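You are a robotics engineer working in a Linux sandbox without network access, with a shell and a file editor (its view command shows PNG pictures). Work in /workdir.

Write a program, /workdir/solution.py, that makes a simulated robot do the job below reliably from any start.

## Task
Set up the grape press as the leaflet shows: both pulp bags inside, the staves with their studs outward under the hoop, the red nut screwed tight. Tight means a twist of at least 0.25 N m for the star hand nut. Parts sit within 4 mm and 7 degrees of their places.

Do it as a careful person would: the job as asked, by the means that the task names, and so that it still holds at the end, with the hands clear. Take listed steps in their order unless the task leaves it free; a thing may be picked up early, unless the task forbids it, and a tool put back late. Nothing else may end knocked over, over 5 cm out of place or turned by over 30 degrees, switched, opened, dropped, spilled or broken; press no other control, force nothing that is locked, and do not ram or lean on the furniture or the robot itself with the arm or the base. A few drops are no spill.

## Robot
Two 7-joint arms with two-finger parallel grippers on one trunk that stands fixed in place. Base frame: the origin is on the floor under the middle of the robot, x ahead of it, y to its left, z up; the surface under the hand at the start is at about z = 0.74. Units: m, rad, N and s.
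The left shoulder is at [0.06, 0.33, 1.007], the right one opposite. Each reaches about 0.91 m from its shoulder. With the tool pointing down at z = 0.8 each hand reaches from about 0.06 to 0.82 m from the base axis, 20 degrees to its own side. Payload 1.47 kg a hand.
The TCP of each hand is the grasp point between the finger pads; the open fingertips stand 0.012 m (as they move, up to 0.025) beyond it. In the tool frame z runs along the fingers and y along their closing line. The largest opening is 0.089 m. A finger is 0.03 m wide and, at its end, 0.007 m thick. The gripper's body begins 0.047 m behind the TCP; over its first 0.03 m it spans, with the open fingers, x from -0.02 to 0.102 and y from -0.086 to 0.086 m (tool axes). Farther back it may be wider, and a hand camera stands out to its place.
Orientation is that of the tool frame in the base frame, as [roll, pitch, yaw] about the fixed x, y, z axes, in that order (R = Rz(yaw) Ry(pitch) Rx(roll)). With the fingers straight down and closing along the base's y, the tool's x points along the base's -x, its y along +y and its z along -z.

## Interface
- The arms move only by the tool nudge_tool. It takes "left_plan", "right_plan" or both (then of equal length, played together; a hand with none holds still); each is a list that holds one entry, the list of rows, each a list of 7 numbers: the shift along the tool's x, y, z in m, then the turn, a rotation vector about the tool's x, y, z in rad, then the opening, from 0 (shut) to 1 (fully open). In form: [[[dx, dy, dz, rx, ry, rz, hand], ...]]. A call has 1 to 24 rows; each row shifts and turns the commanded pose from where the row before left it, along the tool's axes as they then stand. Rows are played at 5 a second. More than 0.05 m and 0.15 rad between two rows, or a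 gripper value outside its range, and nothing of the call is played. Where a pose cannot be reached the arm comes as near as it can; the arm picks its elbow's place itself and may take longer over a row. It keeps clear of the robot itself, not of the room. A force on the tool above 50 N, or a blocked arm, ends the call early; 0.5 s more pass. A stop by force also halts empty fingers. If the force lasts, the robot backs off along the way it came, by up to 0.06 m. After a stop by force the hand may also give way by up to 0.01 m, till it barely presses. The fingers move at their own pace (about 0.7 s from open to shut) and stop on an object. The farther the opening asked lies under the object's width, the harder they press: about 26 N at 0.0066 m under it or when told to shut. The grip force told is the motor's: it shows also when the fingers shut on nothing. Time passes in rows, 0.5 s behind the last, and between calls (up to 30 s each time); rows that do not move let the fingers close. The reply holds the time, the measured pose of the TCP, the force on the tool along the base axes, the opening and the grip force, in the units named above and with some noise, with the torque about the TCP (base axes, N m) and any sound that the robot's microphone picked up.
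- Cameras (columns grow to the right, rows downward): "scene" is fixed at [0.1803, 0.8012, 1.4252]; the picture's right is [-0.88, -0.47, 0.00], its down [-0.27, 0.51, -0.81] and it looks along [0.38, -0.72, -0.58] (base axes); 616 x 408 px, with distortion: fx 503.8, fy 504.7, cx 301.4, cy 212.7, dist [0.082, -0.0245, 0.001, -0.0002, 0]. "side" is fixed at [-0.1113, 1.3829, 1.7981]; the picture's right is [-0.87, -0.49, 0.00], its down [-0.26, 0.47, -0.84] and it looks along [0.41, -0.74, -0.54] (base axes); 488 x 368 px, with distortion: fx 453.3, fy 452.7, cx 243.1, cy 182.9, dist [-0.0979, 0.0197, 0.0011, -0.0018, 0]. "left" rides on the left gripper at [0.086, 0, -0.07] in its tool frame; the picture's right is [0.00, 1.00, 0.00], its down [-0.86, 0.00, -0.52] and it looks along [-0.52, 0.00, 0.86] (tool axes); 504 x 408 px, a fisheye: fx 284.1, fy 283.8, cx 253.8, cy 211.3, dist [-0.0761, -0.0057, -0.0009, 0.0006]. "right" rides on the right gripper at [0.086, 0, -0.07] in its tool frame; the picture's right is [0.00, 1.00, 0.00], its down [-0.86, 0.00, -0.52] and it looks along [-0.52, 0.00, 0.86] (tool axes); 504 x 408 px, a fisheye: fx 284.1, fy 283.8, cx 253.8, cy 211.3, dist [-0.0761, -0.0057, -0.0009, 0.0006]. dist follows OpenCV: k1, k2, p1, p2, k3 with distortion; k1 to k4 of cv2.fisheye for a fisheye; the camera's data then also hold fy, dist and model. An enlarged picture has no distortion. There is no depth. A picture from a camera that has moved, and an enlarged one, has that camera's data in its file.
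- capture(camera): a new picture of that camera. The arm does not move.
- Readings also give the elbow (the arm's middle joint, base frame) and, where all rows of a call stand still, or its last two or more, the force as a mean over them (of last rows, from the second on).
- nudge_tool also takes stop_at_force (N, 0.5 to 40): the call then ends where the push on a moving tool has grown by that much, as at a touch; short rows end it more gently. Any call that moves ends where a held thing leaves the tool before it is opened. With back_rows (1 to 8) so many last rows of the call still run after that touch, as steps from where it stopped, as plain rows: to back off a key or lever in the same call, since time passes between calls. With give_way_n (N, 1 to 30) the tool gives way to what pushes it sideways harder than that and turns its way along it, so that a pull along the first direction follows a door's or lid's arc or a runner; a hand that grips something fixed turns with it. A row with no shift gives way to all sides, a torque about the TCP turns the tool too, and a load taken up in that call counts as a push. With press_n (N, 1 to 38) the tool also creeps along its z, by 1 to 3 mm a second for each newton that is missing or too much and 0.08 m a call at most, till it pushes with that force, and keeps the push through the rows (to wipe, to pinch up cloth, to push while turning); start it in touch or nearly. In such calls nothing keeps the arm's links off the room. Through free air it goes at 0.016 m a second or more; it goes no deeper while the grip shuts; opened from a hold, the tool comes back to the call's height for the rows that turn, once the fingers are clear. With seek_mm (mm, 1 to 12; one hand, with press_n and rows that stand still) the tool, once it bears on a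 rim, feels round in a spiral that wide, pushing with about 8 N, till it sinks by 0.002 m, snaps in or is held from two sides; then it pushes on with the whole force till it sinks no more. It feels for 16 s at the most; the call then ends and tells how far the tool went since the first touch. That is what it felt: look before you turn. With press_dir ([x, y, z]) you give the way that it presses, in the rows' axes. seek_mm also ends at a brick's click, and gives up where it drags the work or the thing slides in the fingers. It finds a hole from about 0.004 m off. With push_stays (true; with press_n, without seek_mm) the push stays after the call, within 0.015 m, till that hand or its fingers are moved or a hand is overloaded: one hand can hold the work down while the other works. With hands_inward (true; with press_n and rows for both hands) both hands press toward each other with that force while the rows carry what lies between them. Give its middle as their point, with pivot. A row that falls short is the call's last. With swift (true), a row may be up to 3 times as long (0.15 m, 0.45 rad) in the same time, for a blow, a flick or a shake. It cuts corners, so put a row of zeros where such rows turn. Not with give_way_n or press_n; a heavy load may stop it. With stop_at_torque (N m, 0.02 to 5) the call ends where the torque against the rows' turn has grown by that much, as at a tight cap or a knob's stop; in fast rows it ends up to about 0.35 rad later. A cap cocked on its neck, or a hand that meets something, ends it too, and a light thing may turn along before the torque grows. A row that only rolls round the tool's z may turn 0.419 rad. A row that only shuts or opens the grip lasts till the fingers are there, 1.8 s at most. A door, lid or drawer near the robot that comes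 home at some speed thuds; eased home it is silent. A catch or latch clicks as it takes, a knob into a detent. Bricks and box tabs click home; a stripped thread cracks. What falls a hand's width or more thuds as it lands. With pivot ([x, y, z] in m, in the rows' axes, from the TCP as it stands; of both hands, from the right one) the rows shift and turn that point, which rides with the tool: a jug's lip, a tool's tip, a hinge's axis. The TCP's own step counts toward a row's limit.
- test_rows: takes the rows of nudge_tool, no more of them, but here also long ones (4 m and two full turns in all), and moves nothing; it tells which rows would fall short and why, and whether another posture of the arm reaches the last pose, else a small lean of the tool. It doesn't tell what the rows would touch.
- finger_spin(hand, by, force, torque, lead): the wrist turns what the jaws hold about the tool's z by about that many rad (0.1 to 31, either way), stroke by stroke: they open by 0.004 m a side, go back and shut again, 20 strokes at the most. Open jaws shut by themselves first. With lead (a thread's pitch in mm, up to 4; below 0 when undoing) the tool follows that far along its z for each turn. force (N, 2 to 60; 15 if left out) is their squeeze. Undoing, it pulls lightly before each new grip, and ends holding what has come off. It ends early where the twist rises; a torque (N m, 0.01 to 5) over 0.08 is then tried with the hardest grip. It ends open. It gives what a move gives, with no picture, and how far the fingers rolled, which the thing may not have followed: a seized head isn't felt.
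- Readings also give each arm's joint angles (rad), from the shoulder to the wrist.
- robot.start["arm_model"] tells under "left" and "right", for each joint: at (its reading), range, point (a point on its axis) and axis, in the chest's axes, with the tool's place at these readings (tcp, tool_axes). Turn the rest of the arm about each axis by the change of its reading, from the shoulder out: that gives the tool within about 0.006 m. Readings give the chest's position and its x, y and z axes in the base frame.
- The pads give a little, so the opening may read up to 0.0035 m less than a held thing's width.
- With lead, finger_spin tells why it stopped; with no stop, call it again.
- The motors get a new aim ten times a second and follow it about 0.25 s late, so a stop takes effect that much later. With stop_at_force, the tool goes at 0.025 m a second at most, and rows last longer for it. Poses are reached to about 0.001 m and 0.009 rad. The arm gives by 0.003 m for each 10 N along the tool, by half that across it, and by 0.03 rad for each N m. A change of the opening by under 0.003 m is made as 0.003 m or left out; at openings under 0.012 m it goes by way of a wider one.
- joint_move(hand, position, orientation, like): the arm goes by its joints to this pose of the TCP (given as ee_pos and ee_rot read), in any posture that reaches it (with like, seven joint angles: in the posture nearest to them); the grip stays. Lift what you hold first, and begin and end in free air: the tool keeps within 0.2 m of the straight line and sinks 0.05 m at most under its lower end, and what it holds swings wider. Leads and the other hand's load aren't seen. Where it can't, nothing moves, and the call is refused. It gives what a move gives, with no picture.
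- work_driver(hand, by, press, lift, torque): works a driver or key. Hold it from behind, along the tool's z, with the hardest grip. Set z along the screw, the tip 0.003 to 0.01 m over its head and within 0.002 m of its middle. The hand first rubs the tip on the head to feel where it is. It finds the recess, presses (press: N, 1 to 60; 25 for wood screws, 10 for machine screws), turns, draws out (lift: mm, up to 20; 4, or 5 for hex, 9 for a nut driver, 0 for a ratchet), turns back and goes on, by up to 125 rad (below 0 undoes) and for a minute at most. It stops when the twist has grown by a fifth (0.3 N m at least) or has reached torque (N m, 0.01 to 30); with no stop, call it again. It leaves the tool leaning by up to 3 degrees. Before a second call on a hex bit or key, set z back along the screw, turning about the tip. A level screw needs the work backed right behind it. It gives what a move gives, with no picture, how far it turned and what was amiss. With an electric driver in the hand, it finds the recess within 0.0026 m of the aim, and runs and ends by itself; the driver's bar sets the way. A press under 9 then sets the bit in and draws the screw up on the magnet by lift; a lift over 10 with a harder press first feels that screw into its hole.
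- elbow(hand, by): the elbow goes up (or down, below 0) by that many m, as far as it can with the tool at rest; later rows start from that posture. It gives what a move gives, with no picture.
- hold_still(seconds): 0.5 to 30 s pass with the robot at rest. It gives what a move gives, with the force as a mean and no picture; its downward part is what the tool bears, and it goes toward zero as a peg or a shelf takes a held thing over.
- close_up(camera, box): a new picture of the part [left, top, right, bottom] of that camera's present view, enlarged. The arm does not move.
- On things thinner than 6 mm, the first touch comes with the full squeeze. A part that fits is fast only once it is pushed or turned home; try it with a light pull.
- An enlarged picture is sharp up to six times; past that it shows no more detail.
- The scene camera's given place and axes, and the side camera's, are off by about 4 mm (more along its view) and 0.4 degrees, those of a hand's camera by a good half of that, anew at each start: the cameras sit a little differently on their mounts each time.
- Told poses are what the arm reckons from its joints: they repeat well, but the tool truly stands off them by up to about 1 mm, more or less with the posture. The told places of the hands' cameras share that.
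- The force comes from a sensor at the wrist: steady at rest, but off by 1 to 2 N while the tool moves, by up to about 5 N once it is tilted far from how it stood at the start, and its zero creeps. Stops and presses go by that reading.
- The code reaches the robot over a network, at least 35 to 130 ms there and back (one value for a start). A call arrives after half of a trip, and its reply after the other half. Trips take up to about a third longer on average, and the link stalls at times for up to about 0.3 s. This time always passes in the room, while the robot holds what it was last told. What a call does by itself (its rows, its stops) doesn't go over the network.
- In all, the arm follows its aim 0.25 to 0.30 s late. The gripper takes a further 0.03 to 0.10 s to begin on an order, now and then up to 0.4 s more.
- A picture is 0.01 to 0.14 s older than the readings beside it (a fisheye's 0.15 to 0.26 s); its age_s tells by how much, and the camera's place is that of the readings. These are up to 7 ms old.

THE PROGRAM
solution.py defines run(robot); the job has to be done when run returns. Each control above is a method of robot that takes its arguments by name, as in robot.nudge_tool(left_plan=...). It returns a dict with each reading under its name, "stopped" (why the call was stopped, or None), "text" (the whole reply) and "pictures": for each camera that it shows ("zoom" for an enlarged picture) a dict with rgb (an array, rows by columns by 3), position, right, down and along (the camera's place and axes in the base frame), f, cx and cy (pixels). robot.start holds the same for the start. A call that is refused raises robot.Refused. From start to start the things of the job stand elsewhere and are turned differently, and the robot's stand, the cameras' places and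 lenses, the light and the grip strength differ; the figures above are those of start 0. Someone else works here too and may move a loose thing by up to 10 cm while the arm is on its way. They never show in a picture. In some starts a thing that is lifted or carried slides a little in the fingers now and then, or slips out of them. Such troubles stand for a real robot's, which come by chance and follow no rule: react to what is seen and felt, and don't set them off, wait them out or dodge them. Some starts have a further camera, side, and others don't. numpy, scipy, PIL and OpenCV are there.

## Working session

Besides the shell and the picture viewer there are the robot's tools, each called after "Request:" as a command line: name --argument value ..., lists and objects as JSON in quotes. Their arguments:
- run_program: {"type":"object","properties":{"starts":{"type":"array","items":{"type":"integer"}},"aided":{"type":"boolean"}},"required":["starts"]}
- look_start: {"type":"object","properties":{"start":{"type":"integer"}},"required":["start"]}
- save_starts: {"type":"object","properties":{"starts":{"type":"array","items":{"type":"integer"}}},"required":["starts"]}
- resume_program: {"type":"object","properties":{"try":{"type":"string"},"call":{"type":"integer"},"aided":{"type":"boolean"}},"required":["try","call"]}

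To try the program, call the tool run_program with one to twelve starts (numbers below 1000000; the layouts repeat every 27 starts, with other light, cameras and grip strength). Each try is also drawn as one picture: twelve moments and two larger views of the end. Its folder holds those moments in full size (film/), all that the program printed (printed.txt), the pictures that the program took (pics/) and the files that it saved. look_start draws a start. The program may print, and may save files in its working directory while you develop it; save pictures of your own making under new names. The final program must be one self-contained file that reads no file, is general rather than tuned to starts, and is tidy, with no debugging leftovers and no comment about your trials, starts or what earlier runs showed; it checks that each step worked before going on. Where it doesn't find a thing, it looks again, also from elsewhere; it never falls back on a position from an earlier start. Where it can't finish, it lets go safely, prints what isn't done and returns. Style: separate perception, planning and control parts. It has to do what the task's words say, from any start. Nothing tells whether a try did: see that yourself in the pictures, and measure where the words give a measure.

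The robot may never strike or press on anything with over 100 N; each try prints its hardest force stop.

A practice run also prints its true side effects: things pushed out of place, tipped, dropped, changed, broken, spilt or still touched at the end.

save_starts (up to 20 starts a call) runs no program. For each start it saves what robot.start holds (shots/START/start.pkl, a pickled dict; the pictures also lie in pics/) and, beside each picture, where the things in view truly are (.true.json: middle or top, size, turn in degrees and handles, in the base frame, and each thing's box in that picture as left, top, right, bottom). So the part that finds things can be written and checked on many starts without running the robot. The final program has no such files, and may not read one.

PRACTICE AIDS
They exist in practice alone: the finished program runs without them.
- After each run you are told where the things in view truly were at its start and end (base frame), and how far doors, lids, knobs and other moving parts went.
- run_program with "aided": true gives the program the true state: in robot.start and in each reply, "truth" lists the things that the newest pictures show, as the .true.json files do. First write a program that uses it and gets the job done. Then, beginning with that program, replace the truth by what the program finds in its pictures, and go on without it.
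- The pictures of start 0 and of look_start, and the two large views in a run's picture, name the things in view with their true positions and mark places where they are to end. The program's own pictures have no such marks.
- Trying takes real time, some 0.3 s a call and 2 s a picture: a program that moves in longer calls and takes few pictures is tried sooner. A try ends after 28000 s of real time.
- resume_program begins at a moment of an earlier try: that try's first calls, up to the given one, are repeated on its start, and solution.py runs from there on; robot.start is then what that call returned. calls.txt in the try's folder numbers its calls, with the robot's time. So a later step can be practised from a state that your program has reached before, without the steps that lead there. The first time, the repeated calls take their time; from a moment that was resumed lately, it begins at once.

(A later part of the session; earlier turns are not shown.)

```bash
cd /workdir; cat dev/fit.py; cat dev/m1.py; cat dev/mont.py; cat dev/m4.py; ls runs/009_start27 runs/009_start27/pics
```

```text
import numpy as np, cv2, copy
from scipy.spatial.transform import Rotation as Rot
from scipy.optimize import least_squares
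from scipy.ndimage import map_coordinates, gaussian_filter
exec(open('/workdir/dev/cam.py').read())
def corrected(c,k):
    d=copy.copy(c); d.pos=c.pos+c.R@k[:3]; d.R=c.R@Rot.from_rotvec(k[3:6]).as_matrix(); return d
def seg(a,b,n,m=0.12):
    t=np.linspace(m,1-m,n)[:,None]; a=np.array(a,float);b=np.array(b,float)
    return a+(b-a)*t, np.tile((b-a)/np.linalg.norm(b-a),(n,1))
def circ(c,r,n,a0=0,a1=2*np.pi):
    a=np.linspace(a0,a1,n,endpoint=False)
    return np.array(c)+r*np.stack([np.cos(a),np.sin(a),0*a],1), np.stack([-np.sin(a),np.cos(a),0*a],1)
def cat(l): return np.vstack([x[0] for x in l]),np.vstack([x[1] for x in l])
def trace(c,P,T,reach,img=None,sign=0):
    if img is None: img=gaussian_filter(c.rgb.astype(np.float32),(0.8,0.8,0))
    uv=c.project(P); t=c.project(P+T*1e-4)-uv; t/=np.linalg.norm(t,axis=1,keepdims=True)+1e-12
    n=np.stack([t[:,1],-t[:,0]],1)
    s=np.arange(-reach-1,reach+1.01,0.5)
    prof=0
    for o in (-1.5,0,1.5):
        q=uv[:,None]+n[:,None]*s[None,:,None]+t[:,None]*o
        prof=prof+np.stack([map_coordinates(img[...,k],[q[...,1],q[...,0]],order=1,mode='nearest') for k in range(img.shape[2])],-1)/3
    g=prof[:,2:]-prof[:,:-2]
    g=np.linalg.norm(g,axis=-1) if sign==0 else np.maximum(sign*g[...,0],0)
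    i=np.clip(g.argmax(1),1,g.shape[1]-2); r=np.arange(len(P))
    a,b,d=g[r,i-1],g[r,i],g[r,i+1]
    off=s[1:-1][i]+0.5*np.clip(0.5*(a-d)/np.minimum(a-2*b+d,-1e-6),-1,1)
    H,W=img.shape[:2]
    ok=(b>3)&(b>=a)&(b>=d)&(uv[:,0]>3)&(uv[:,1]>3)&(uv[:,0]<W-4)&(uv[:,1]<H-4)
    return uv+n*off[:,None],n,ok
def fit(views,model,p0,free,reaches=(10,6,4,3,2),calfree=False,cal=np.zeros(6),img=None,sign=0,prior=True):
    p=dict(p0); cal=np.array(cal,float)
    for reach in reaches:
        obs=[]
        for v in views:
            c=corrected(v,cal); P,T=model(p,v); obs.append(trace(c,P,T,reach,None if img is None else img(v),sign))
        def res(x):
            q=dict(p); q.update(zip(free,x)); k=x[len(free):] if calfree else cal
            out=[]
            for v,(m,n,ok) in zip(views,obs):
                P,T=model(q,v); out.append(((corrected(v,k).project(P)-m)*n).sum(1)[ok])
            if calfree and prior: out.append(k/np.array([.003]*3+[.005]*3))
            return np.concatenate(out)
        x0=np.array([p[k] for k in free]+(list(cal) if calfree else []))
        r=least_squares(res,x0,loss='cauchy',f_scale=max(0.5,reach/4),x_scale=1e-3,diff_step=None)
        p.update(zip(free,r.x))
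        if calfree: cal=r.x[len(free):]
    print('med res',np.median(np.abs(r.fun)).round(3),'n',len(r.fun),{k:round(float(p[k]),5) for k in free},'cal',(cal*1000).round(2))
    return p,cal
def overlay(views,model,p,cal,out,cols=3,sc=1):
    ims=[]
    for v in views:
        im=cv2.resize(v.rgb[...,::-1].copy(),None,fx=sc,fy=sc,interpolation=cv2.INTER_CUBIC); P,_=model(p,v)
        for u in corrected(v,cal).project(P): cv2.circle(im,(int(((u[0]+.5)*sc-.5)*16),int(((u[1]+.5)*sc-.5)*16)),14,(0,255,0),-1,cv2.LINE_AA,4)
        ims.append(im)
    H=max(i.shape[0] for i in ims);W=max(i.shape[1] for i in ims); M=np.zeros((-(-len(ims)//cols)*H,cols*W,3),np.uint8)
    for k,x in enumerate(ims): M[k//cols*H:k//cols*H+x.shape[0],k%cols*W:k%cols*W+x.shape[1]]=x
    cv2.imwrite(out,M)
def tri(pairs):
    A=0;b=0
    for c,uv in pairs:
        d=c.ray(np.array(uv,float)); M=np.eye(3)-np.outer(d,d); A=A+M; b=b+M@c.pos
    return np.linalg.solve(A,b)
def fit(views,model,p0,free,reaches=(10,6,4,3,2),calfree=False,cal=np.zeros(6),img=None,sign=0,sig=(.003,)*3+(.005,)*3,quiet=False):
    p=dict(p0); cal=np.array(cal,float); nf=len(free)
    imgs=[gaussian_filter(v.rgb.astype(np.float32),(0.8,0.8,0)) if img is None else img(v) for v in views]
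    for reach in reaches:
        obs=[]
        for v,im in zip(views,imgs):
            c=corrected(v,cal); P,T=model(p,v); obs.append(trace(c,P,T,reach,im,sign))
        def res(x):
            q=dict(p); q.update(zip(free,x)); k=x[nf:] if calfree else cal
            return np.concatenate([((corrected(v,k).project(model(q,v)[0])-m)*n).sum(1)[ok] for v,(m,n,ok) in zip(views,obs)])
        x=np.array([p[k] for k in free]+(list(cal) if calfree else []))
        r0=res(x); J=np.stack([(res(x+np.eye(len(x))[i]*1e-6)-r0)/1e-6 for i in range(len(x))],1)
        W=np.diag([1e-2]*nf+([25/s**2 for s in sig] if calfree else [])); x0=np.r_[x[:nf],np.zeros(len(x)-nf)]
        d=np.zeros(len(x))
        for it in range(10):
            r=r0+J@d; w=1/(1+(r/max(0.5,reach/3))**2)
            d=-np.linalg.solve(J.T@(J*w[:,None])+W,J.T@(w*r0)+W@(x-x0))
        x=x+d; p.update(zip(free,x))
        if calfree: cal=x[nf:]
    if not quiet: print('med res',np.median(np.abs(r)).round(3),'n',len(r),{k:round(float(p[k]),5) for k in free},'cal',(cal*1000).round(2))
    return p,cal
from fit import *
R='/workdir/runs/006_start0/pics/%03d_zoom.png'
V=[load(R%i) for i in (5,9,12,16,19,22,26,29)]
def model(p,v):
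    L=[]
    C=np.array([p['x'],p['y'],0])
    for k in range(12):
        a=p['yaw']+k*np.pi/6; r=np.array([np.cos(a),np.sin(a),0]); t=np.array([-r[1],r[0],0]); o=C+[0,0,p['z']]
        f=lambda rr,tt:o+r*rr+t*tt
        L+=[seg(f(p['ri'],p['w']),f(p['ri'],-p['w']),6),seg(f(p['ro'],-p['w']),f(p['ro'],p['w']),6),seg(f(p['ro'],p['w']),f(p['ri'],p['w']),3,.25),seg(f(p['ri'],-p['w']),f(p['ro'],-p['w']),3,.25)]
        L.append(seg(f(p['rr'],p['w']),f(p['rr'],-p['w']),4))
    P,T=circ(C+[0,0,p['zr']],p['R'],90); L.append((P,-T))
    L.append(circ(C+[0,0,p['zr']],p['R2'],90))
    return cat(L)
red=lambda v: gaussian_filter(v.rgb[...,:1].astype(np.float32),(0.8,0.8,0))
p=dict(x=.605,y=-.0205,yaw=0,z=.792,ri=.0535,ro=.065,w=.013,rr=.068,zr=.7925,R=.093,R2=.0888)
p,cal=fit(V,model,p,list(p),reaches=(6,5,4,3,3,2,2),calfree=True,img=red,sign=-1,cal=np.array([-.4,-2,-1,.9,.5,1.7])*1e-3)
overlay([V[0],V[5]],model,p,cal,'../v/a.png',2,1.6)
print(tri([(corrected(V[i],cal),u) for i,u in enumerate([(250,437),(756-504,441),(1263-1008,441),(258,944-504)])]))
for v in V: fit([v],model,p,['x','y','z','yaw'],reaches=(2,2),cal=cal,img=red,sign=-1)
import sys,cv2,numpy as np,glob
# usage: mont.py out cols size rot files...
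out,cols,size,rot=sys.argv[1],int(sys.argv[2]),int(sys.argv[3]),int(sys.argv[4])
ims=[]
for f in sys.argv[5:]:
    x=cv2.imread(f)
    if rot: x=cv2.rotate(x,cv2.ROTATE_180)
    s=size/max(x.shape[:2]); x=cv2.resize(x,None,fx=s,fy=s,interpolation=cv2.INTER_CUBIC if s>1 else cv2.INTER_AREA)
    cv2.putText(x,f.split('/')[-1][:-4],(3,14),0,0.5,(0,255,255),1)
    ims.append(x)
H=max(i.shape[0] for i in ims);W=max(i.shape[1] for i in ims)
rows=(len(ims)+cols-1)//cols
M=np.zeros((rows*H,cols*W,3),np.uint8)
for k,x in enumerate(ims): M[k//cols*H:k//cols*H+x.shape[0],k%cols*W:k%cols*W+x.shape[1]]=x
cv2.imwrite(out,M)
from fit import *
import pickle,json
def rect(c,z,x0=0.25,x1=1.05,y0=-0.7,y1=0.7,s=0.002):
    X,Y=np.meshgrid(np.arange(x1,x0,-s),np.arange(y1,y0,-s),indexing='ij')
    uv=c.project(np.stack([X,Y,0*X+z],-1)).astype(np.float32)
    return cv2.remap(c.rgb[...,::-1].copy(),uv[...,0],uv[...,1],cv2.INTER_LINEAR)
if __name__=='__main__':
  for s in range(27):
    st=pickle.load(open(f'../shots/{s}/start.pkl','rb'))
    print(s,st['left_ee_pos'],np.round(st['left_joint angles'],1),st['right_ee_pos'],np.round(st['right_joint angles'],1),round(st['pictures']['left']['f']),round(st['pictures']['right']['f']),st['left_finger_gap'])
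  a=rect(load('../runs/005_start0/pics/016_right.png'),0.752,s=0.001)
  for x in np.arange(0.3,1.05,0.1): cv2.line(a,(0,int(round((1.05-x)*1000))),(1400,int(round((1.05-x)*1000))),(0,255,0),1); cv2.putText(a,'%.1f'%x,(0,int((1.05-x)*1000)),0,.5,(255,255,255))
  for y in np.arange(-0.6,0.7,0.1): cv2.line(a,(int(round((.7-y)*1000)),0),(int(round((.7-y)*1000)),800),(0,255,0),1); cv2.putText(a,'%.1f'%y,(int((.7-y)*1000),790),0,.5,(255,255,255))
  cv2.imwrite('../v/a.png',a)
  # leaflet corners
  A=load('../runs/003_start0/pics/004_right.png'); S=load('../shots/0/pics/000_scene.png')
  f=lambda x,y:(503-x/1.5,407-y/1.5)
  print('bottom right',tri([(A,f(491,352)),(S,(277,175))]),'top right',tri([(A,f(480,72)),(S,(221,57))]),'bottom left',tri([(A,f(115,341)),(S,(173,250))]),'top left',S.ray(np.array([90.,120])))
  print(A.on_z(np.array([f(491,352),f(115,341)]),0.742))
runs/009_start27:
calls.txt
film
film.png
pics
printed.txt
solution.py

runs/009_start27/pics:
000_left.json
000_left.png
000_right.json
000_right.png
000_scene.json
000_scene.png
000_side.json
000_side.png
004_left.json
004_left.png
006_right.json
006_right.png
007_zoom.json
007_zoom.png
```

```bash
cd /workdir; python3 dev/mont.py v/a.png 4 420 1 $(for i in $(seq 27 38); do ls runs/009_start$i/pics/*zoom.png; done); python3 dev/mont.py v/b.png 4 504 1 $(for i in 27 28 29 30; do ls runs/009_start$i/pics/004_left.png runs/009_start$i/pics/006_right.png; done)
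```

```text
(no output)
```

View /workdir/v/a.png

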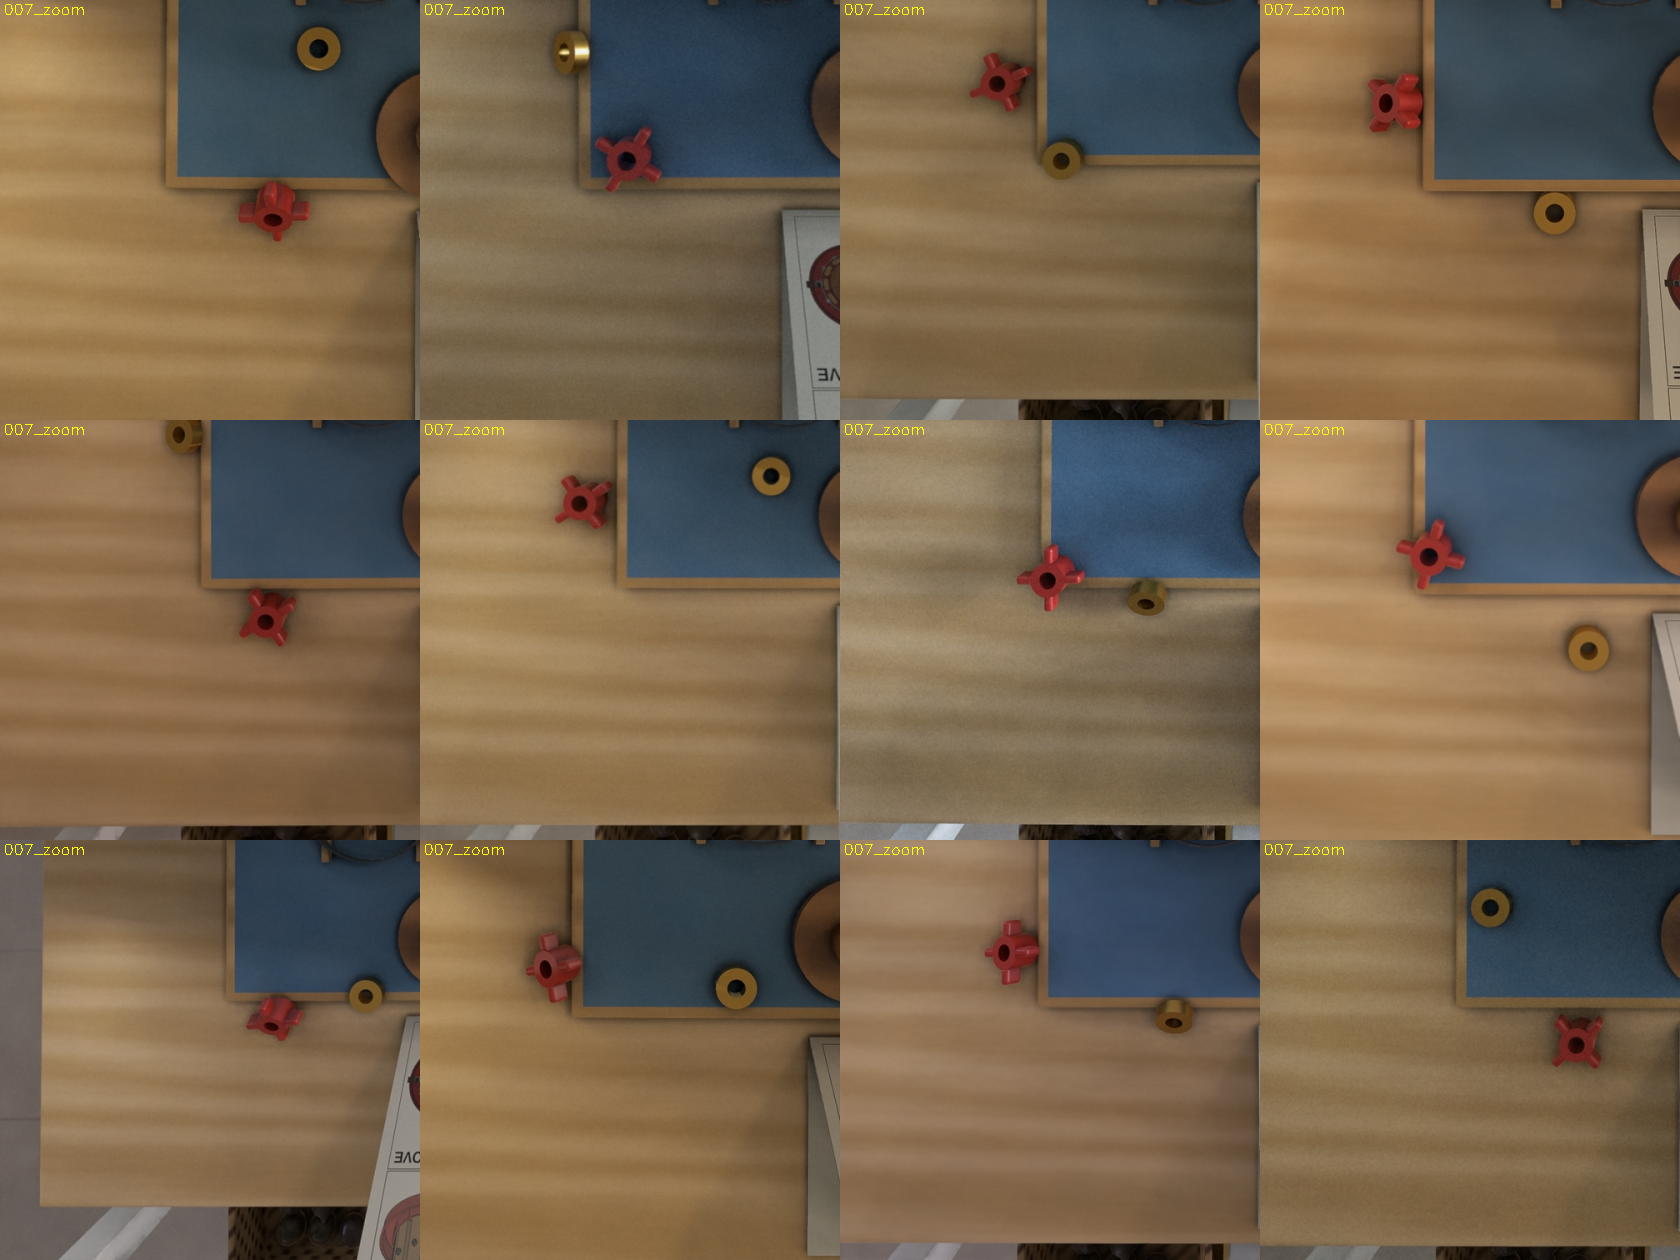

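View /workdir/v/b.png

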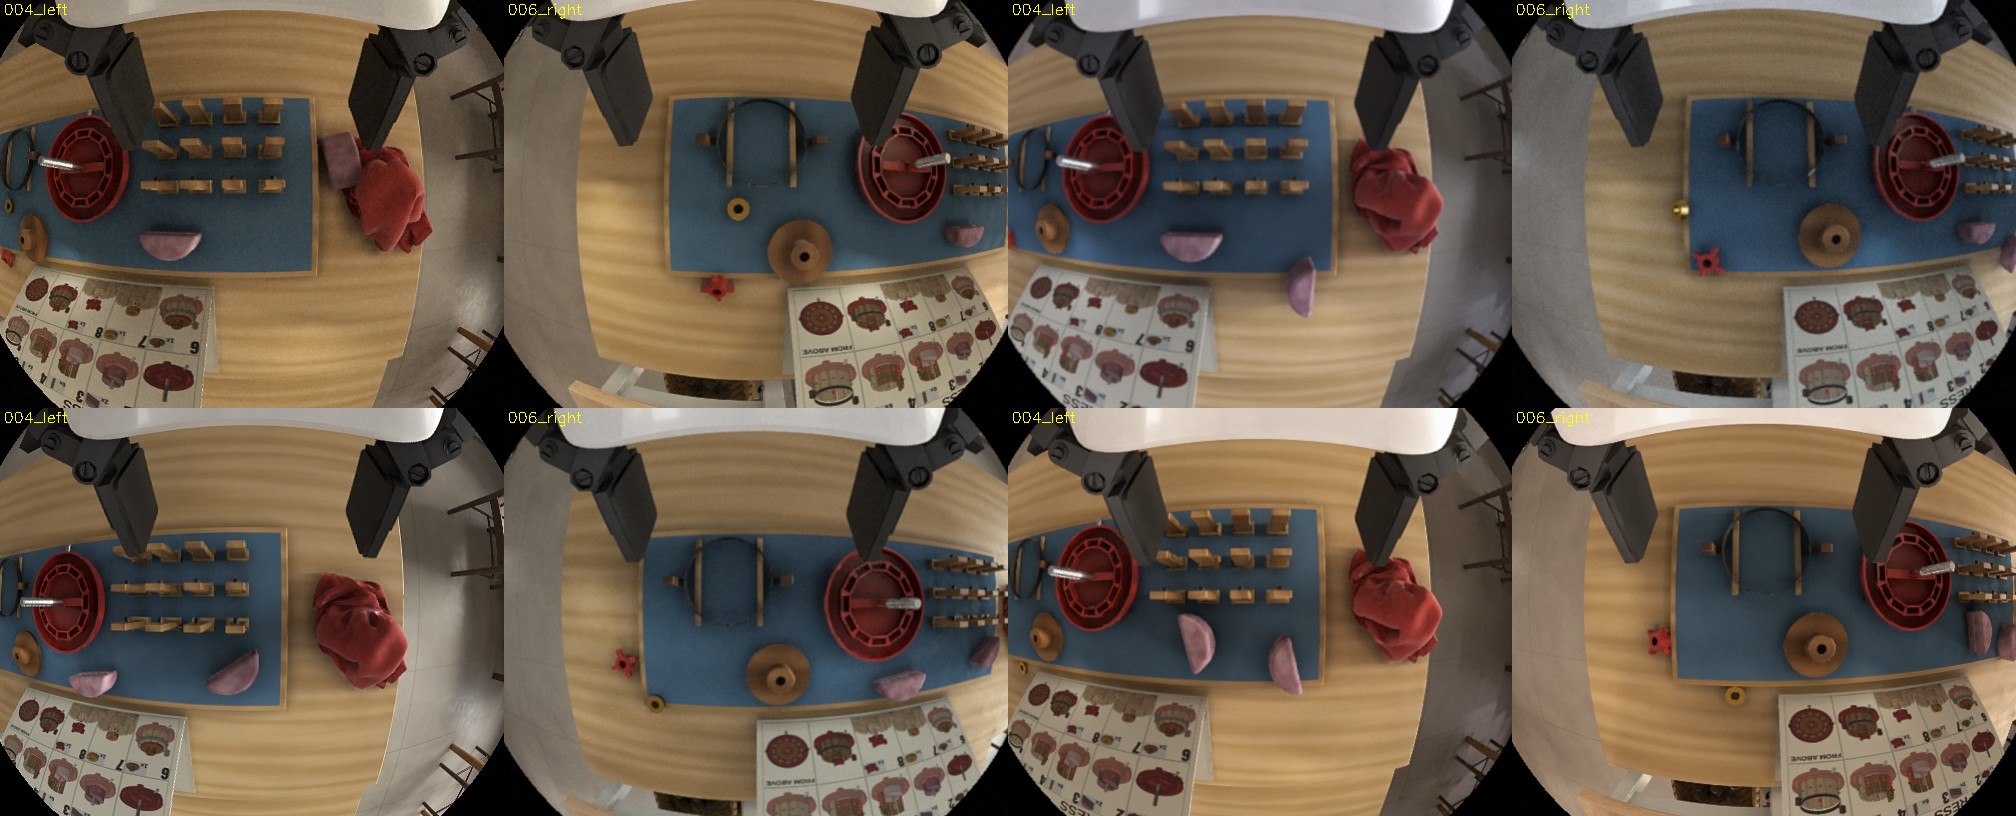

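Request:
run_program --starts '[39,40,41,42,43,44,45,46]' --aided true

```text
start 39: the program ran to its end; ended at 9 s after 6 calls; force stops 0; side effects: none; picture: runs/010_start39/film.png
truly, at the start (base frame, m): grape press pan middle [0.645, 0.03, 0.831], turned -90.0 degrees; grape pulp bag middle [0.808, 0.323, 0.779], turned -177.0 degrees; grape pulp bag middle [0.794, 0.066, 0.779], turned 75.0 degrees; press stave middle [0.576, 0.35, 0.799], turned -90.0 degrees; press stave middle [0.576, 0.295, 0.799], turned -90.0 degrees; press stave middle [0.576, 0.24, 0.799], turned -90.0 degrees; press stave middle [0.576, 0.185, 0.799], turned -90.0 degrees; press stave middle [0.631, 0.35, 0.799], turned -90.0 degrees; press stave middle [0.631, 0.295, 0.799], turned -90.0 degrees; press stave middle [0.631, 0.24, 0.799], turned -90.0 degrees; press stave middle [0.631, 0.185, 0.799], turned -90.0 degrees; press stave middle [0.686, 0.35, 0.799], turned -90.0 degrees; press stave middle [0.686, 0.295, 0.799], turned -90.0 degrees; press stave middle [0.686, 0.24, 0.799], turned -90.0 degrees; press stave middle [0.686, 0.185, 0.799], turned -90.0 degrees; press hoop middle [0.62, -0.21, 0.778], turned -90.0 degrees
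truly, at the end (base frame, m): grape press pan middle [0.645, 0.03, 0.831], turned -90.0 degrees; grape pulp bag middle [0.808, 0.323, 0.779], turned -177.0 degrees; grape pulp bag middle [0.794, 0.066, 0.779], turned 75.0 degrees; press stave middle [0.576, 0.35, 0.799], turned -90.0 degrees; press stave middle [0.576, 0.295, 0.799], turned -90.0 degrees; press stave middle [0.576, 0.24, 0.799], turned -90.0 degrees; press stave middle [0.576, 0.185, 0.799], turned -90.0 degrees; press stave middle [0.631, 0.35, 0.799], turned -90.0 degrees; press stave middle [0.631, 0.295, 0.799], turned -90.0 degrees; press stave middle [0.631, 0.24, 0.799], turned -90.0 degrees; press stave middle [0.631, 0.185, 0.799], turned -90.0 degrees; press stave middle [0.686, 0.35, 0.799], turned -90.0 degrees; press stave middle [0.686, 0.295, 0.799], turned -90.0 degrees; press stave middle [0.686, 0.24, 0.799], turned -90.0 degrees; press stave middle [0.686, 0.185, 0.799], turned -90.0 degrees; press hoop middle [0.62, -0.21, 0.778], turned -90.0 degrees

start 40: the program ran to its end; ended at 8 s after 6 calls; force stops 0; side effects: none; picture: runs/010_start40/film.png
truly, at the start (base frame, m): grape press pan middle [0.645, -0.07, 0.831], turned -90.0 degrees; grape pulp bag middle [0.896, 0.288, 0.76], turned 84.0 degrees; grape pulp bag middle [0.79, 0.066, 0.779], turned -5.0 degrees; press stave middle [0.576, 0.25, 0.799], turned -90.0 degrees; press stave middle [0.576, 0.195, 0.799], turned -90.0 degrees; press stave middle [0.576, 0.14, 0.799], turned -90.0 degrees; press stave middle [0.576, 0.085, 0.799], turned -90.0 degrees; press stave middle [0.631, 0.25, 0.799], turned -90.0 degrees; press stave middle [0.631, 0.195, 0.799], turned -90.0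 degrees; press stave middle [0.631, 0.14, 0.799], turned -90.0 degrees; press stave middle [0.631, 0.085, 0.799], turned -90.0 degrees; press stave middle [0.686, 0.25, 0.799], turned -90.0 degrees; press stave middle [0.686, 0.195, 0.799], turned -90.0 degrees; press stave middle [0.686, 0.14, 0.799], turned -90.0 degrees; press stave middle [0.686, 0.085, 0.799], turned -90.0 degrees; press hoop middle [0.62, -0.31, 0.778], turned -90.0 degrees
truly, at the end (base frame, m): grape press pan middle [0.645, -0.07, 0.831], turned -90.0 degrees; grape pulp bag middle [0.896, 0.288, 0.76], turned 84.0 degrees; grape pulp bag middle [0.79, 0.066, 0.779], turned -5.0 degrees; press stave middle [0.576, 0.25, 0.799], turned -90.0 degrees; press stave middle [0.576, 0.195, 0.799], turned -90.0 degrees; press stave middle [0.576, 0.14, 0.799], turned -90.0 degrees; press stave middle [0.576, 0.085, 0.799], turned -90.0 degrees; press stave middle [0.631, 0.25, 0.799], turned -90.0 degrees; press stave middle [0.631, 0.195, 0.799], turned -90.0 degrees; press stave middle [0.631, 0.14, 0.799], turned -90.0 degrees; press stave middle [0.631, 0.085, 0.799], turned -90.0 degrees; press stave middle [0.686, 0.25, 0.799], turned -90.0 degrees; press stave middle [0.686, 0.195, 0.799], turned -90.0 degrees; press stave middle [0.686, 0.14, 0.799], turned -90.0 degrees; press stave middle [0.686, 0.085, 0.799], turned -90.0 degrees; press hoop middle [0.62, -0.31, 0.778], turned -90.0 degrees

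start 41: the program ran to its end; ended at 9 s after 6 calls; force stops 0; side effects: none; picture: runs/010_start41/film.png
truly, at the start (base frame, m): grape press pan middle [0.595, -0.02, 0.831], turned -90.0 degrees; grape pulp bag middle [0.753, 0.334, 0.779], turned 38.0 degrees; grape pulp bag middle [0.702, 0.151, 0.779], turned -66.0 degrees; press stave middle [0.526, 0.3, 0.799], turned -90.0 degrees; press stave middle [0.526, 0.245, 0.799], turned -90.0 degrees; press stave middle [0.526, 0.19, 0.799], turned -90.0 degrees; press stave middle [0.526, 0.135, 0.799], turned -90.0 degrees; press stave middle [0.581, 0.3, 0.799], turned -90.0 degrees; press stave middle [0.581, 0.245, 0.799], turned -90.0 degrees; press stave middle [0.581, 0.19, 0.799], turned -90.0 degrees; press stave middle [0.581, 0.135, 0.799], turned -90.0 degrees; press stave middle [0.636, 0.3, 0.799], turned -90.0 degrees; press stave middle [0.636, 0.245, 0.799], turned -90.0 degrees; press stave middle [0.636, 0.19, 0.799], turned -90.0 degrees; press stave middle [0.636, 0.135, 0.799], turned -90.0 degrees; press hoop middle [0.57, -0.26, 0.778], turned -90.0 degrees
truly, at the end (base frame, m): grape press pan middle [0.595, -0.02, 0.831], turned -90.0 degrees; grape pulp bag middle [0.753, 0.334, 0.779], turned 38.0 degrees; grape pulp bag middle [0.702, 0.151, 0.779], turned -66.0 degrees; press stave middle [0.526, 0.3, 0.799], turned -90.0 degrees; press stave middle [0.526, 0.245, 0.799], turned -90.0 degrees; press stave middle [0.526, 0.19, 0.799], turned -90.0 degrees; press stave middle [0.526, 0.135, 0.799], turned -90.0 degrees; press stave middle [0.581, 0.3, 0.799], turned -90.0 degrees; press stave middle [0.581, 0.245, 0.799], turned -90.0 degrees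; press stave middle [0.581, 0.19, 0.799], turned -90.0 degrees; press stave middle [0.581, 0.135, 0.799], turned -90.0 degrees; press stave middle [0.636, 0.3, 0.799], turned -90.0 degrees; press stave middle [0.636, 0.245, 0.799], turned -90.0 degrees; press stave middle [0.636, 0.19, 0.799], turned -90.0 degrees; press stave middle [0.636, 0.135, 0.799], turned -90.0 degrees; press hoop middle [0.57, -0.26, 0.778], turned -90.0 degrees

start 42: the program ran to its end; ended at 8 s after 6 calls; force stops 0; side effects: none; picture: runs/010_start42/film.png
truly, at the start (base frame, m): grape press pan middle [0.641, -0.075, 0.831], turned -90.0 degrees; grape pulp bag middle [0.815, 0.228, 0.779], turned 93.0 degrees; grape pulp bag middle [0.805, 0.069, 0.779], turned 74.0 degrees; press stave middle [0.575, 0.245, 0.799], turned -90.0 degrees; press stave middle [0.574, 0.19, 0.799], turned -90.0 degrees; press stave middle [0.574, 0.135, 0.799], turned -90.0 degrees; press stave middle [0.574, 0.08, 0.799], turned -90.0 degrees; press stave middle [0.63, 0.245, 0.799], turned -90.0 degrees; press stave middle [0.629, 0.19, 0.799], turned -90.0 degrees; press stave middle [0.629, 0.135, 0.799], turned -90.0 degrees; press stave middle [0.629, 0.08, 0.799], turned -90.0 degrees; press stave middle [0.685, 0.245, 0.799], turned -90.0 degrees; press stave middle [0.684, 0.19, 0.799], turned -90.0 degrees; press stave middle [0.684, 0.135, 0.799], turned -90.0 degrees; press stave middle [0.684, 0.08, 0.799], turned -90.0 degrees; press hoop middle [0.614, -0.315, 0.778], turned -90.0 degrees
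truly, at the end (base frame, m): grape press pan middle [0.641, -0.075, 0.831], turned -90.0 degrees; grape pulp bag middle [0.815, 0.228, 0.779], turned 93.0 degrees; grape pulp bag middle [0.805, 0.069, 0.779], turned 74.0 degrees; press stave middle [0.575, 0.245, 0.799], turned -90.0 degrees; press stave middle [0.574, 0.19, 0.799], turned -90.0 degrees; press stave middle [0.574, 0.135, 0.799], turned -90.0 degrees; press stave middle [0.574, 0.08, 0.799], turned -90.0 degrees; press stave middle [0.63, 0.245, 0.799], turned -90.0 degrees; press stave middle [0.629, 0.19, 0.799], turned -90.0 degrees; press stave middle [0.629, 0.135, 0.799], turned -90.0 degrees; press stave middle [0.629, 0.08, 0.799], turned -90.0 degrees; press stave middle [0.685, 0.245, 0.799], turned -90.0 degrees; press stave middle [0.684, 0.19, 0.799], turned -90.0 degrees; press stave middle [0.684, 0.135, 0.799], turned -90.0 degrees; press stave middle [0.684, 0.08, 0.799], turned -90.0 degrees; press hoop middle [0.614, -0.315, 0.778], turned -90.0 degrees

start 43: the program ran to its end; ended at 9 s after 6 calls; force stops 0; side effects: none; picture: runs/010_start43/film.png
truly, at the start (base frame, m): grape press pan middle [0.645, 0.13, 0.831], turned -90.0 degrees; grape pulp bag middle [0.819, 0.51, 0.779], turned -111.0 degrees; grape pulp bag middle [0.765, 0.296, 0.779], turned 169.0 degrees; press stave middle [0.576, 0.45, 0.799], turned -90.0 degrees; press stave middle [0.576, 0.395, 0.799], turned -90.0 degrees; press stave middle [0.576, 0.34, 0.799], turned -90.0 degrees; press stave middle [0.576, 0.285, 0.799], turned -90.0 degrees; press stave middle [0.631, 0.45, 0.799], turned -90.0 degrees; press stave middle [0.631, 0.395, 0.799], turned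 -90.0 degrees; press stave middle [0.631, 0.34, 0.799], turned -90.0 degrees; press stave middle [0.631, 0.285, 0.799], turned -90.0 degrees; press stave middle [0.686, 0.45, 0.799], turned -90.0 degrees; press stave middle [0.686, 0.395, 0.799], turned -90.0 degrees; press stave middle [0.686, 0.34, 0.799], turned -90.0 degrees; press stave middle [0.686, 0.285, 0.799], turned -90.0 degrees; press hoop middle [0.62, -0.11, 0.778], turned -90.0 degrees
truly, at the end (base frame, m): grape press pan middle [0.645, 0.13, 0.831], turned -90.0 degrees; grape pulp bag middle [0.819, 0.51, 0.779], turned -111.0 degrees; grape pulp bag middle [0.765, 0.296, 0.779], turned 169.0 degrees; press stave middle [0.576, 0.45, 0.799], turned -90.0 degrees; press stave middle [0.576, 0.395, 0.799], turned -90.0 degrees; press stave middle [0.576, 0.34, 0.799], turned -90.0 degrees; press stave middle [0.576, 0.285, 0.799], turned -90.0 degrees; press stave middle [0.631, 0.45, 0.799], turned -90.0 degrees; press stave middle [0.631, 0.395, 0.799], turned -90.0 degrees; press stave middle [0.631, 0.34, 0.799], turned -90.0 degrees; press stave middle [0.631, 0.285, 0.799], turned -90.0 degrees; press stave middle [0.686, 0.45, 0.799], turned -90.0 degrees; press stave middle [0.686, 0.395, 0.799], turned -90.0 degrees; press stave middle [0.686, 0.34, 0.799], turned -90.0 degrees; press stave middle [0.686, 0.285, 0.799], turned -90.0 degrees; press hoop middle [0.62, -0.11, 0.778], turned -90.0 degrees

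start 44: the program ran to its end; ended at 9 s after 6 calls; force stops 0; side effects: none; picture: runs/010_start44/film.png
truly, at the start (base frame, m): grape press pan middle [0.645, 0.119, 0.831], turned -90.0 degrees; grape pulp bag middle [0.722, 0.515, 0.779], turned -153.0 degrees; grape pulp bag middle [0.785, 0.341, 0.779], turned 113.0 degrees; press stave middle [0.574, 0.439, 0.799], turned -90.0 degrees; press stave middle [0.574, 0.384, 0.799], turned -90.0 degrees; press stave middle [0.575, 0.329, 0.799], turned -90.0 degrees; press stave middle [0.575, 0.274, 0.799], turned -90.0 degrees; press stave middle [0.629, 0.439, 0.799], turned -90.0 degrees; press stave middle [0.629, 0.384, 0.799], turned -90.0 degrees; press stave middle [0.63, 0.329, 0.799], turned -90.0 degrees; press stave middle [0.63, 0.274, 0.799], turned -90.0 degrees; press stave middle [0.684, 0.44, 0.799], turned -90.0 degrees; press stave middle [0.684, 0.385, 0.799], turned -90.0 degrees; press stave middle [0.685, 0.33, 0.799], turned -90.0 degrees; press stave middle [0.685, 0.275, 0.799], turned -90.0 degrees; press hoop middle [0.622, -0.121, 0.778], turned -90.0 degrees
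truly, at the end (base frame, m): grape press pan middle [0.645, 0.119, 0.831], turned -90.0 degrees; grape pulp bag middle [0.722, 0.515, 0.779], turned -153.0 degrees; grape pulp bag middle [0.785, 0.341, 0.779], turned 113.0 degrees; press stave middle [0.574, 0.439, 0.799], turned -90.0 degrees; press stave middle [0.574, 0.384, 0.799], turned -90.0 degrees; press stave middle [0.575, 0.329, 0.799], turned -90.0 degrees; press stave middle [0.575, 0.274, 0.799], turned -90.0 degrees; press stave middle [0.629, 0.439, 0.799], turned -90.0 degrees; press stave middle [0.629, 0.384, 0.799], turned -90.0 degrees; press stave middle [0.63, 0.329, 0.799], turned -90.0 degrees; press stave middle [0.63, 0.274, 0.799], turned -90.0 degrees; press stave middle [0.684, 0.44, 0.799], turned -90.0 degrees; press stave middle [0.684, 0.385, 0.799], turned -90.0 degrees; press stave middle [0.685, 0.33, 0.799], turned -90.0 degrees; press stave middle [0.685, 0.275, 0.799], turned -90.0 degrees; press hoop middle [0.622, -0.121, 0.778], turned -90.0 degrees

start 45: the program ran to its end; ended at 9 s after 6 calls; force stops 0; side effects: none; picture: runs/010_start45/film.png
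truly, at the start (base frame, m): grape press pan middle [0.595, 0.08, 0.831], turned -90.0 degrees; grape pulp bag middle [0.708, 0.369, 0.779], turned -90.0 degrees; grape pulp bag middle [0.745, 0.128, 0.779], turned 101.0 degrees; press stave middle [0.526, 0.4, 0.799], turned -90.0 degrees; press stave middle [0.526, 0.345, 0.799], turned -90.0 degrees; press stave middle [0.526, 0.29, 0.799], turned -90.0 degrees; press stave middle [0.526, 0.235, 0.799], turned -90.0 degrees; press stave middle [0.581, 0.4, 0.799], turned -90.0 degrees; press stave middle [0.581, 0.345, 0.799], turned -90.0 degrees; press stave middle [0.581, 0.29, 0.799], turned -90.0 degrees; press stave middle [0.581, 0.235, 0.799], turned -90.0 degrees; press stave middle [0.636, 0.4, 0.799], turned -90.0 degrees; press stave middle [0.636, 0.345, 0.799], turned -90.0 degrees; press stave middle [0.636, 0.29, 0.799], turned -90.0 degrees; press stave middle [0.636, 0.235, 0.799], turned -90.0 degrees; press hoop middle [0.57, -0.16, 0.778], turned -90.0 degrees
truly, at the end (base frame, m): grape press pan middle [0.595, 0.08, 0.831], turned -90.0 degrees; grape pulp bag middle [0.708, 0.369, 0.779], turned -90.0 degrees; grape pulp bag middle [0.745, 0.128, 0.779], turned 101.0 degrees; press stave middle [0.526, 0.4, 0.799], turned -90.0 degrees; press stave middle [0.526, 0.345, 0.799], turned -90.0 degrees; press stave middle [0.526, 0.29, 0.799], turned -90.0 degrees; press stave middle [0.526, 0.235, 0.799], turned -90.0 degrees; press stave middle [0.581, 0.4, 0.799], turned -90.0 degrees; press stave middle [0.581, 0.345, 0.799], turned -90.0 degrees; press stave middle [0.581, 0.29, 0.799], turned -90.0 degrees; press stave middle [0.581, 0.235, 0.799], turned -90.0 degrees; press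 stave middle [0.636, 0.4, 0.799], turned -90.0 degrees; press stave middle [0.636, 0.345, 0.799], turned -90.0 degrees; press stave middle [0.636, 0.29, 0.799], turned -90.0 degrees; press stave middle [0.636, 0.235, 0.799], turned -90.0 degrees; press hoop middle [0.57, -0.16, 0.778], turned -90.0 degrees

start 46: the program ran to its end; ended at 9 s after 6 calls; force stops 0; side effects: none; picture: runs/010_start46/film.png
truly, at the start (base frame, m): grape press pan middle [0.595, -0.02, 0.831], turned -90.0 degrees; grape pulp bag middle [0.738, 0.371, 0.779], turned 5.0 degrees; grape pulp bag middle [0.732, 0.145, 0.779], turned -90.0 degrees; press stave middle [0.526, 0.3, 0.799], turned -90.0 degrees; press stave middle [0.526, 0.245, 0.799], turned -90.0 degrees; press stave middle [0.526, 0.19, 0.799], turned -90.0 degrees; press stave middle [0.526, 0.135, 0.799], turned -90.0 degrees; press stave middle [0.581, 0.3, 0.799], turned -90.0 degrees; press stave middle [0.581, 0.245, 0.799], turned -90.0 degrees; press stave middle [0.581, 0.19, 0.799], turned -90.0 degrees; press stave middle [0.581, 0.135, 0.799], turned -90.0 degrees; press stave middle [0.636, 0.3, 0.799], turned -90.0 degrees; press stave middle [0.636, 0.245, 0.799], turned -90.0 degrees; press stave middle [0.636, 0.19, 0.799], turned -90.0 degrees; press stave middle [0.636, 0.135, 0.799], turned -90.0 degrees; press hoop middle [0.57, -0.26, 0.778], turned -90.0 degrees
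truly, at the end (base frame, m): grape press pan middle [0.595, -0.02, 0.831], turned -90.0 degrees; grape pulp bag middle [0.738, 0.371, 0.779], turned 5.0 degrees; grape pulp bag middle [0.732, 0.145, 0.779], turned -90.0 degrees; press stave middle [0.526, 0.3, 0.799], turned -90.0 degrees; press stave middle [0.526, 0.245, 0.799], turned -90.0 degrees; press stave middle [0.526, 0.19, 0.799], turned -90.0 degrees; press stave middle [0.526, 0.135, 0.799], turned -90.0 degrees; press stave middle [0.581, 0.3, 0.799], turned -90.0 degrees; press stave middle [0.581, 0.245, 0.799], turned -90.0 degrees; press stave middle [0.581, 0.19, 0.799], turned -90.0 degrees; press stave middle [0.581, 0.135, 0.799], turned -90.0 degrees; press stave middle [0.636, 0.3, 0.799], turned -90.0 degrees; press stave middle [0.636, 0.245, 0.799], turned -90.0 degrees; press stave middle [0.636, 0.19, 0.799], turned -90.0 degrees; press stave middle [0.636, 0.135, 0.799], turned -90.0 degrees; press hoop middle [0.57, -0.26, 0.778], turned -90.0 degrees
```

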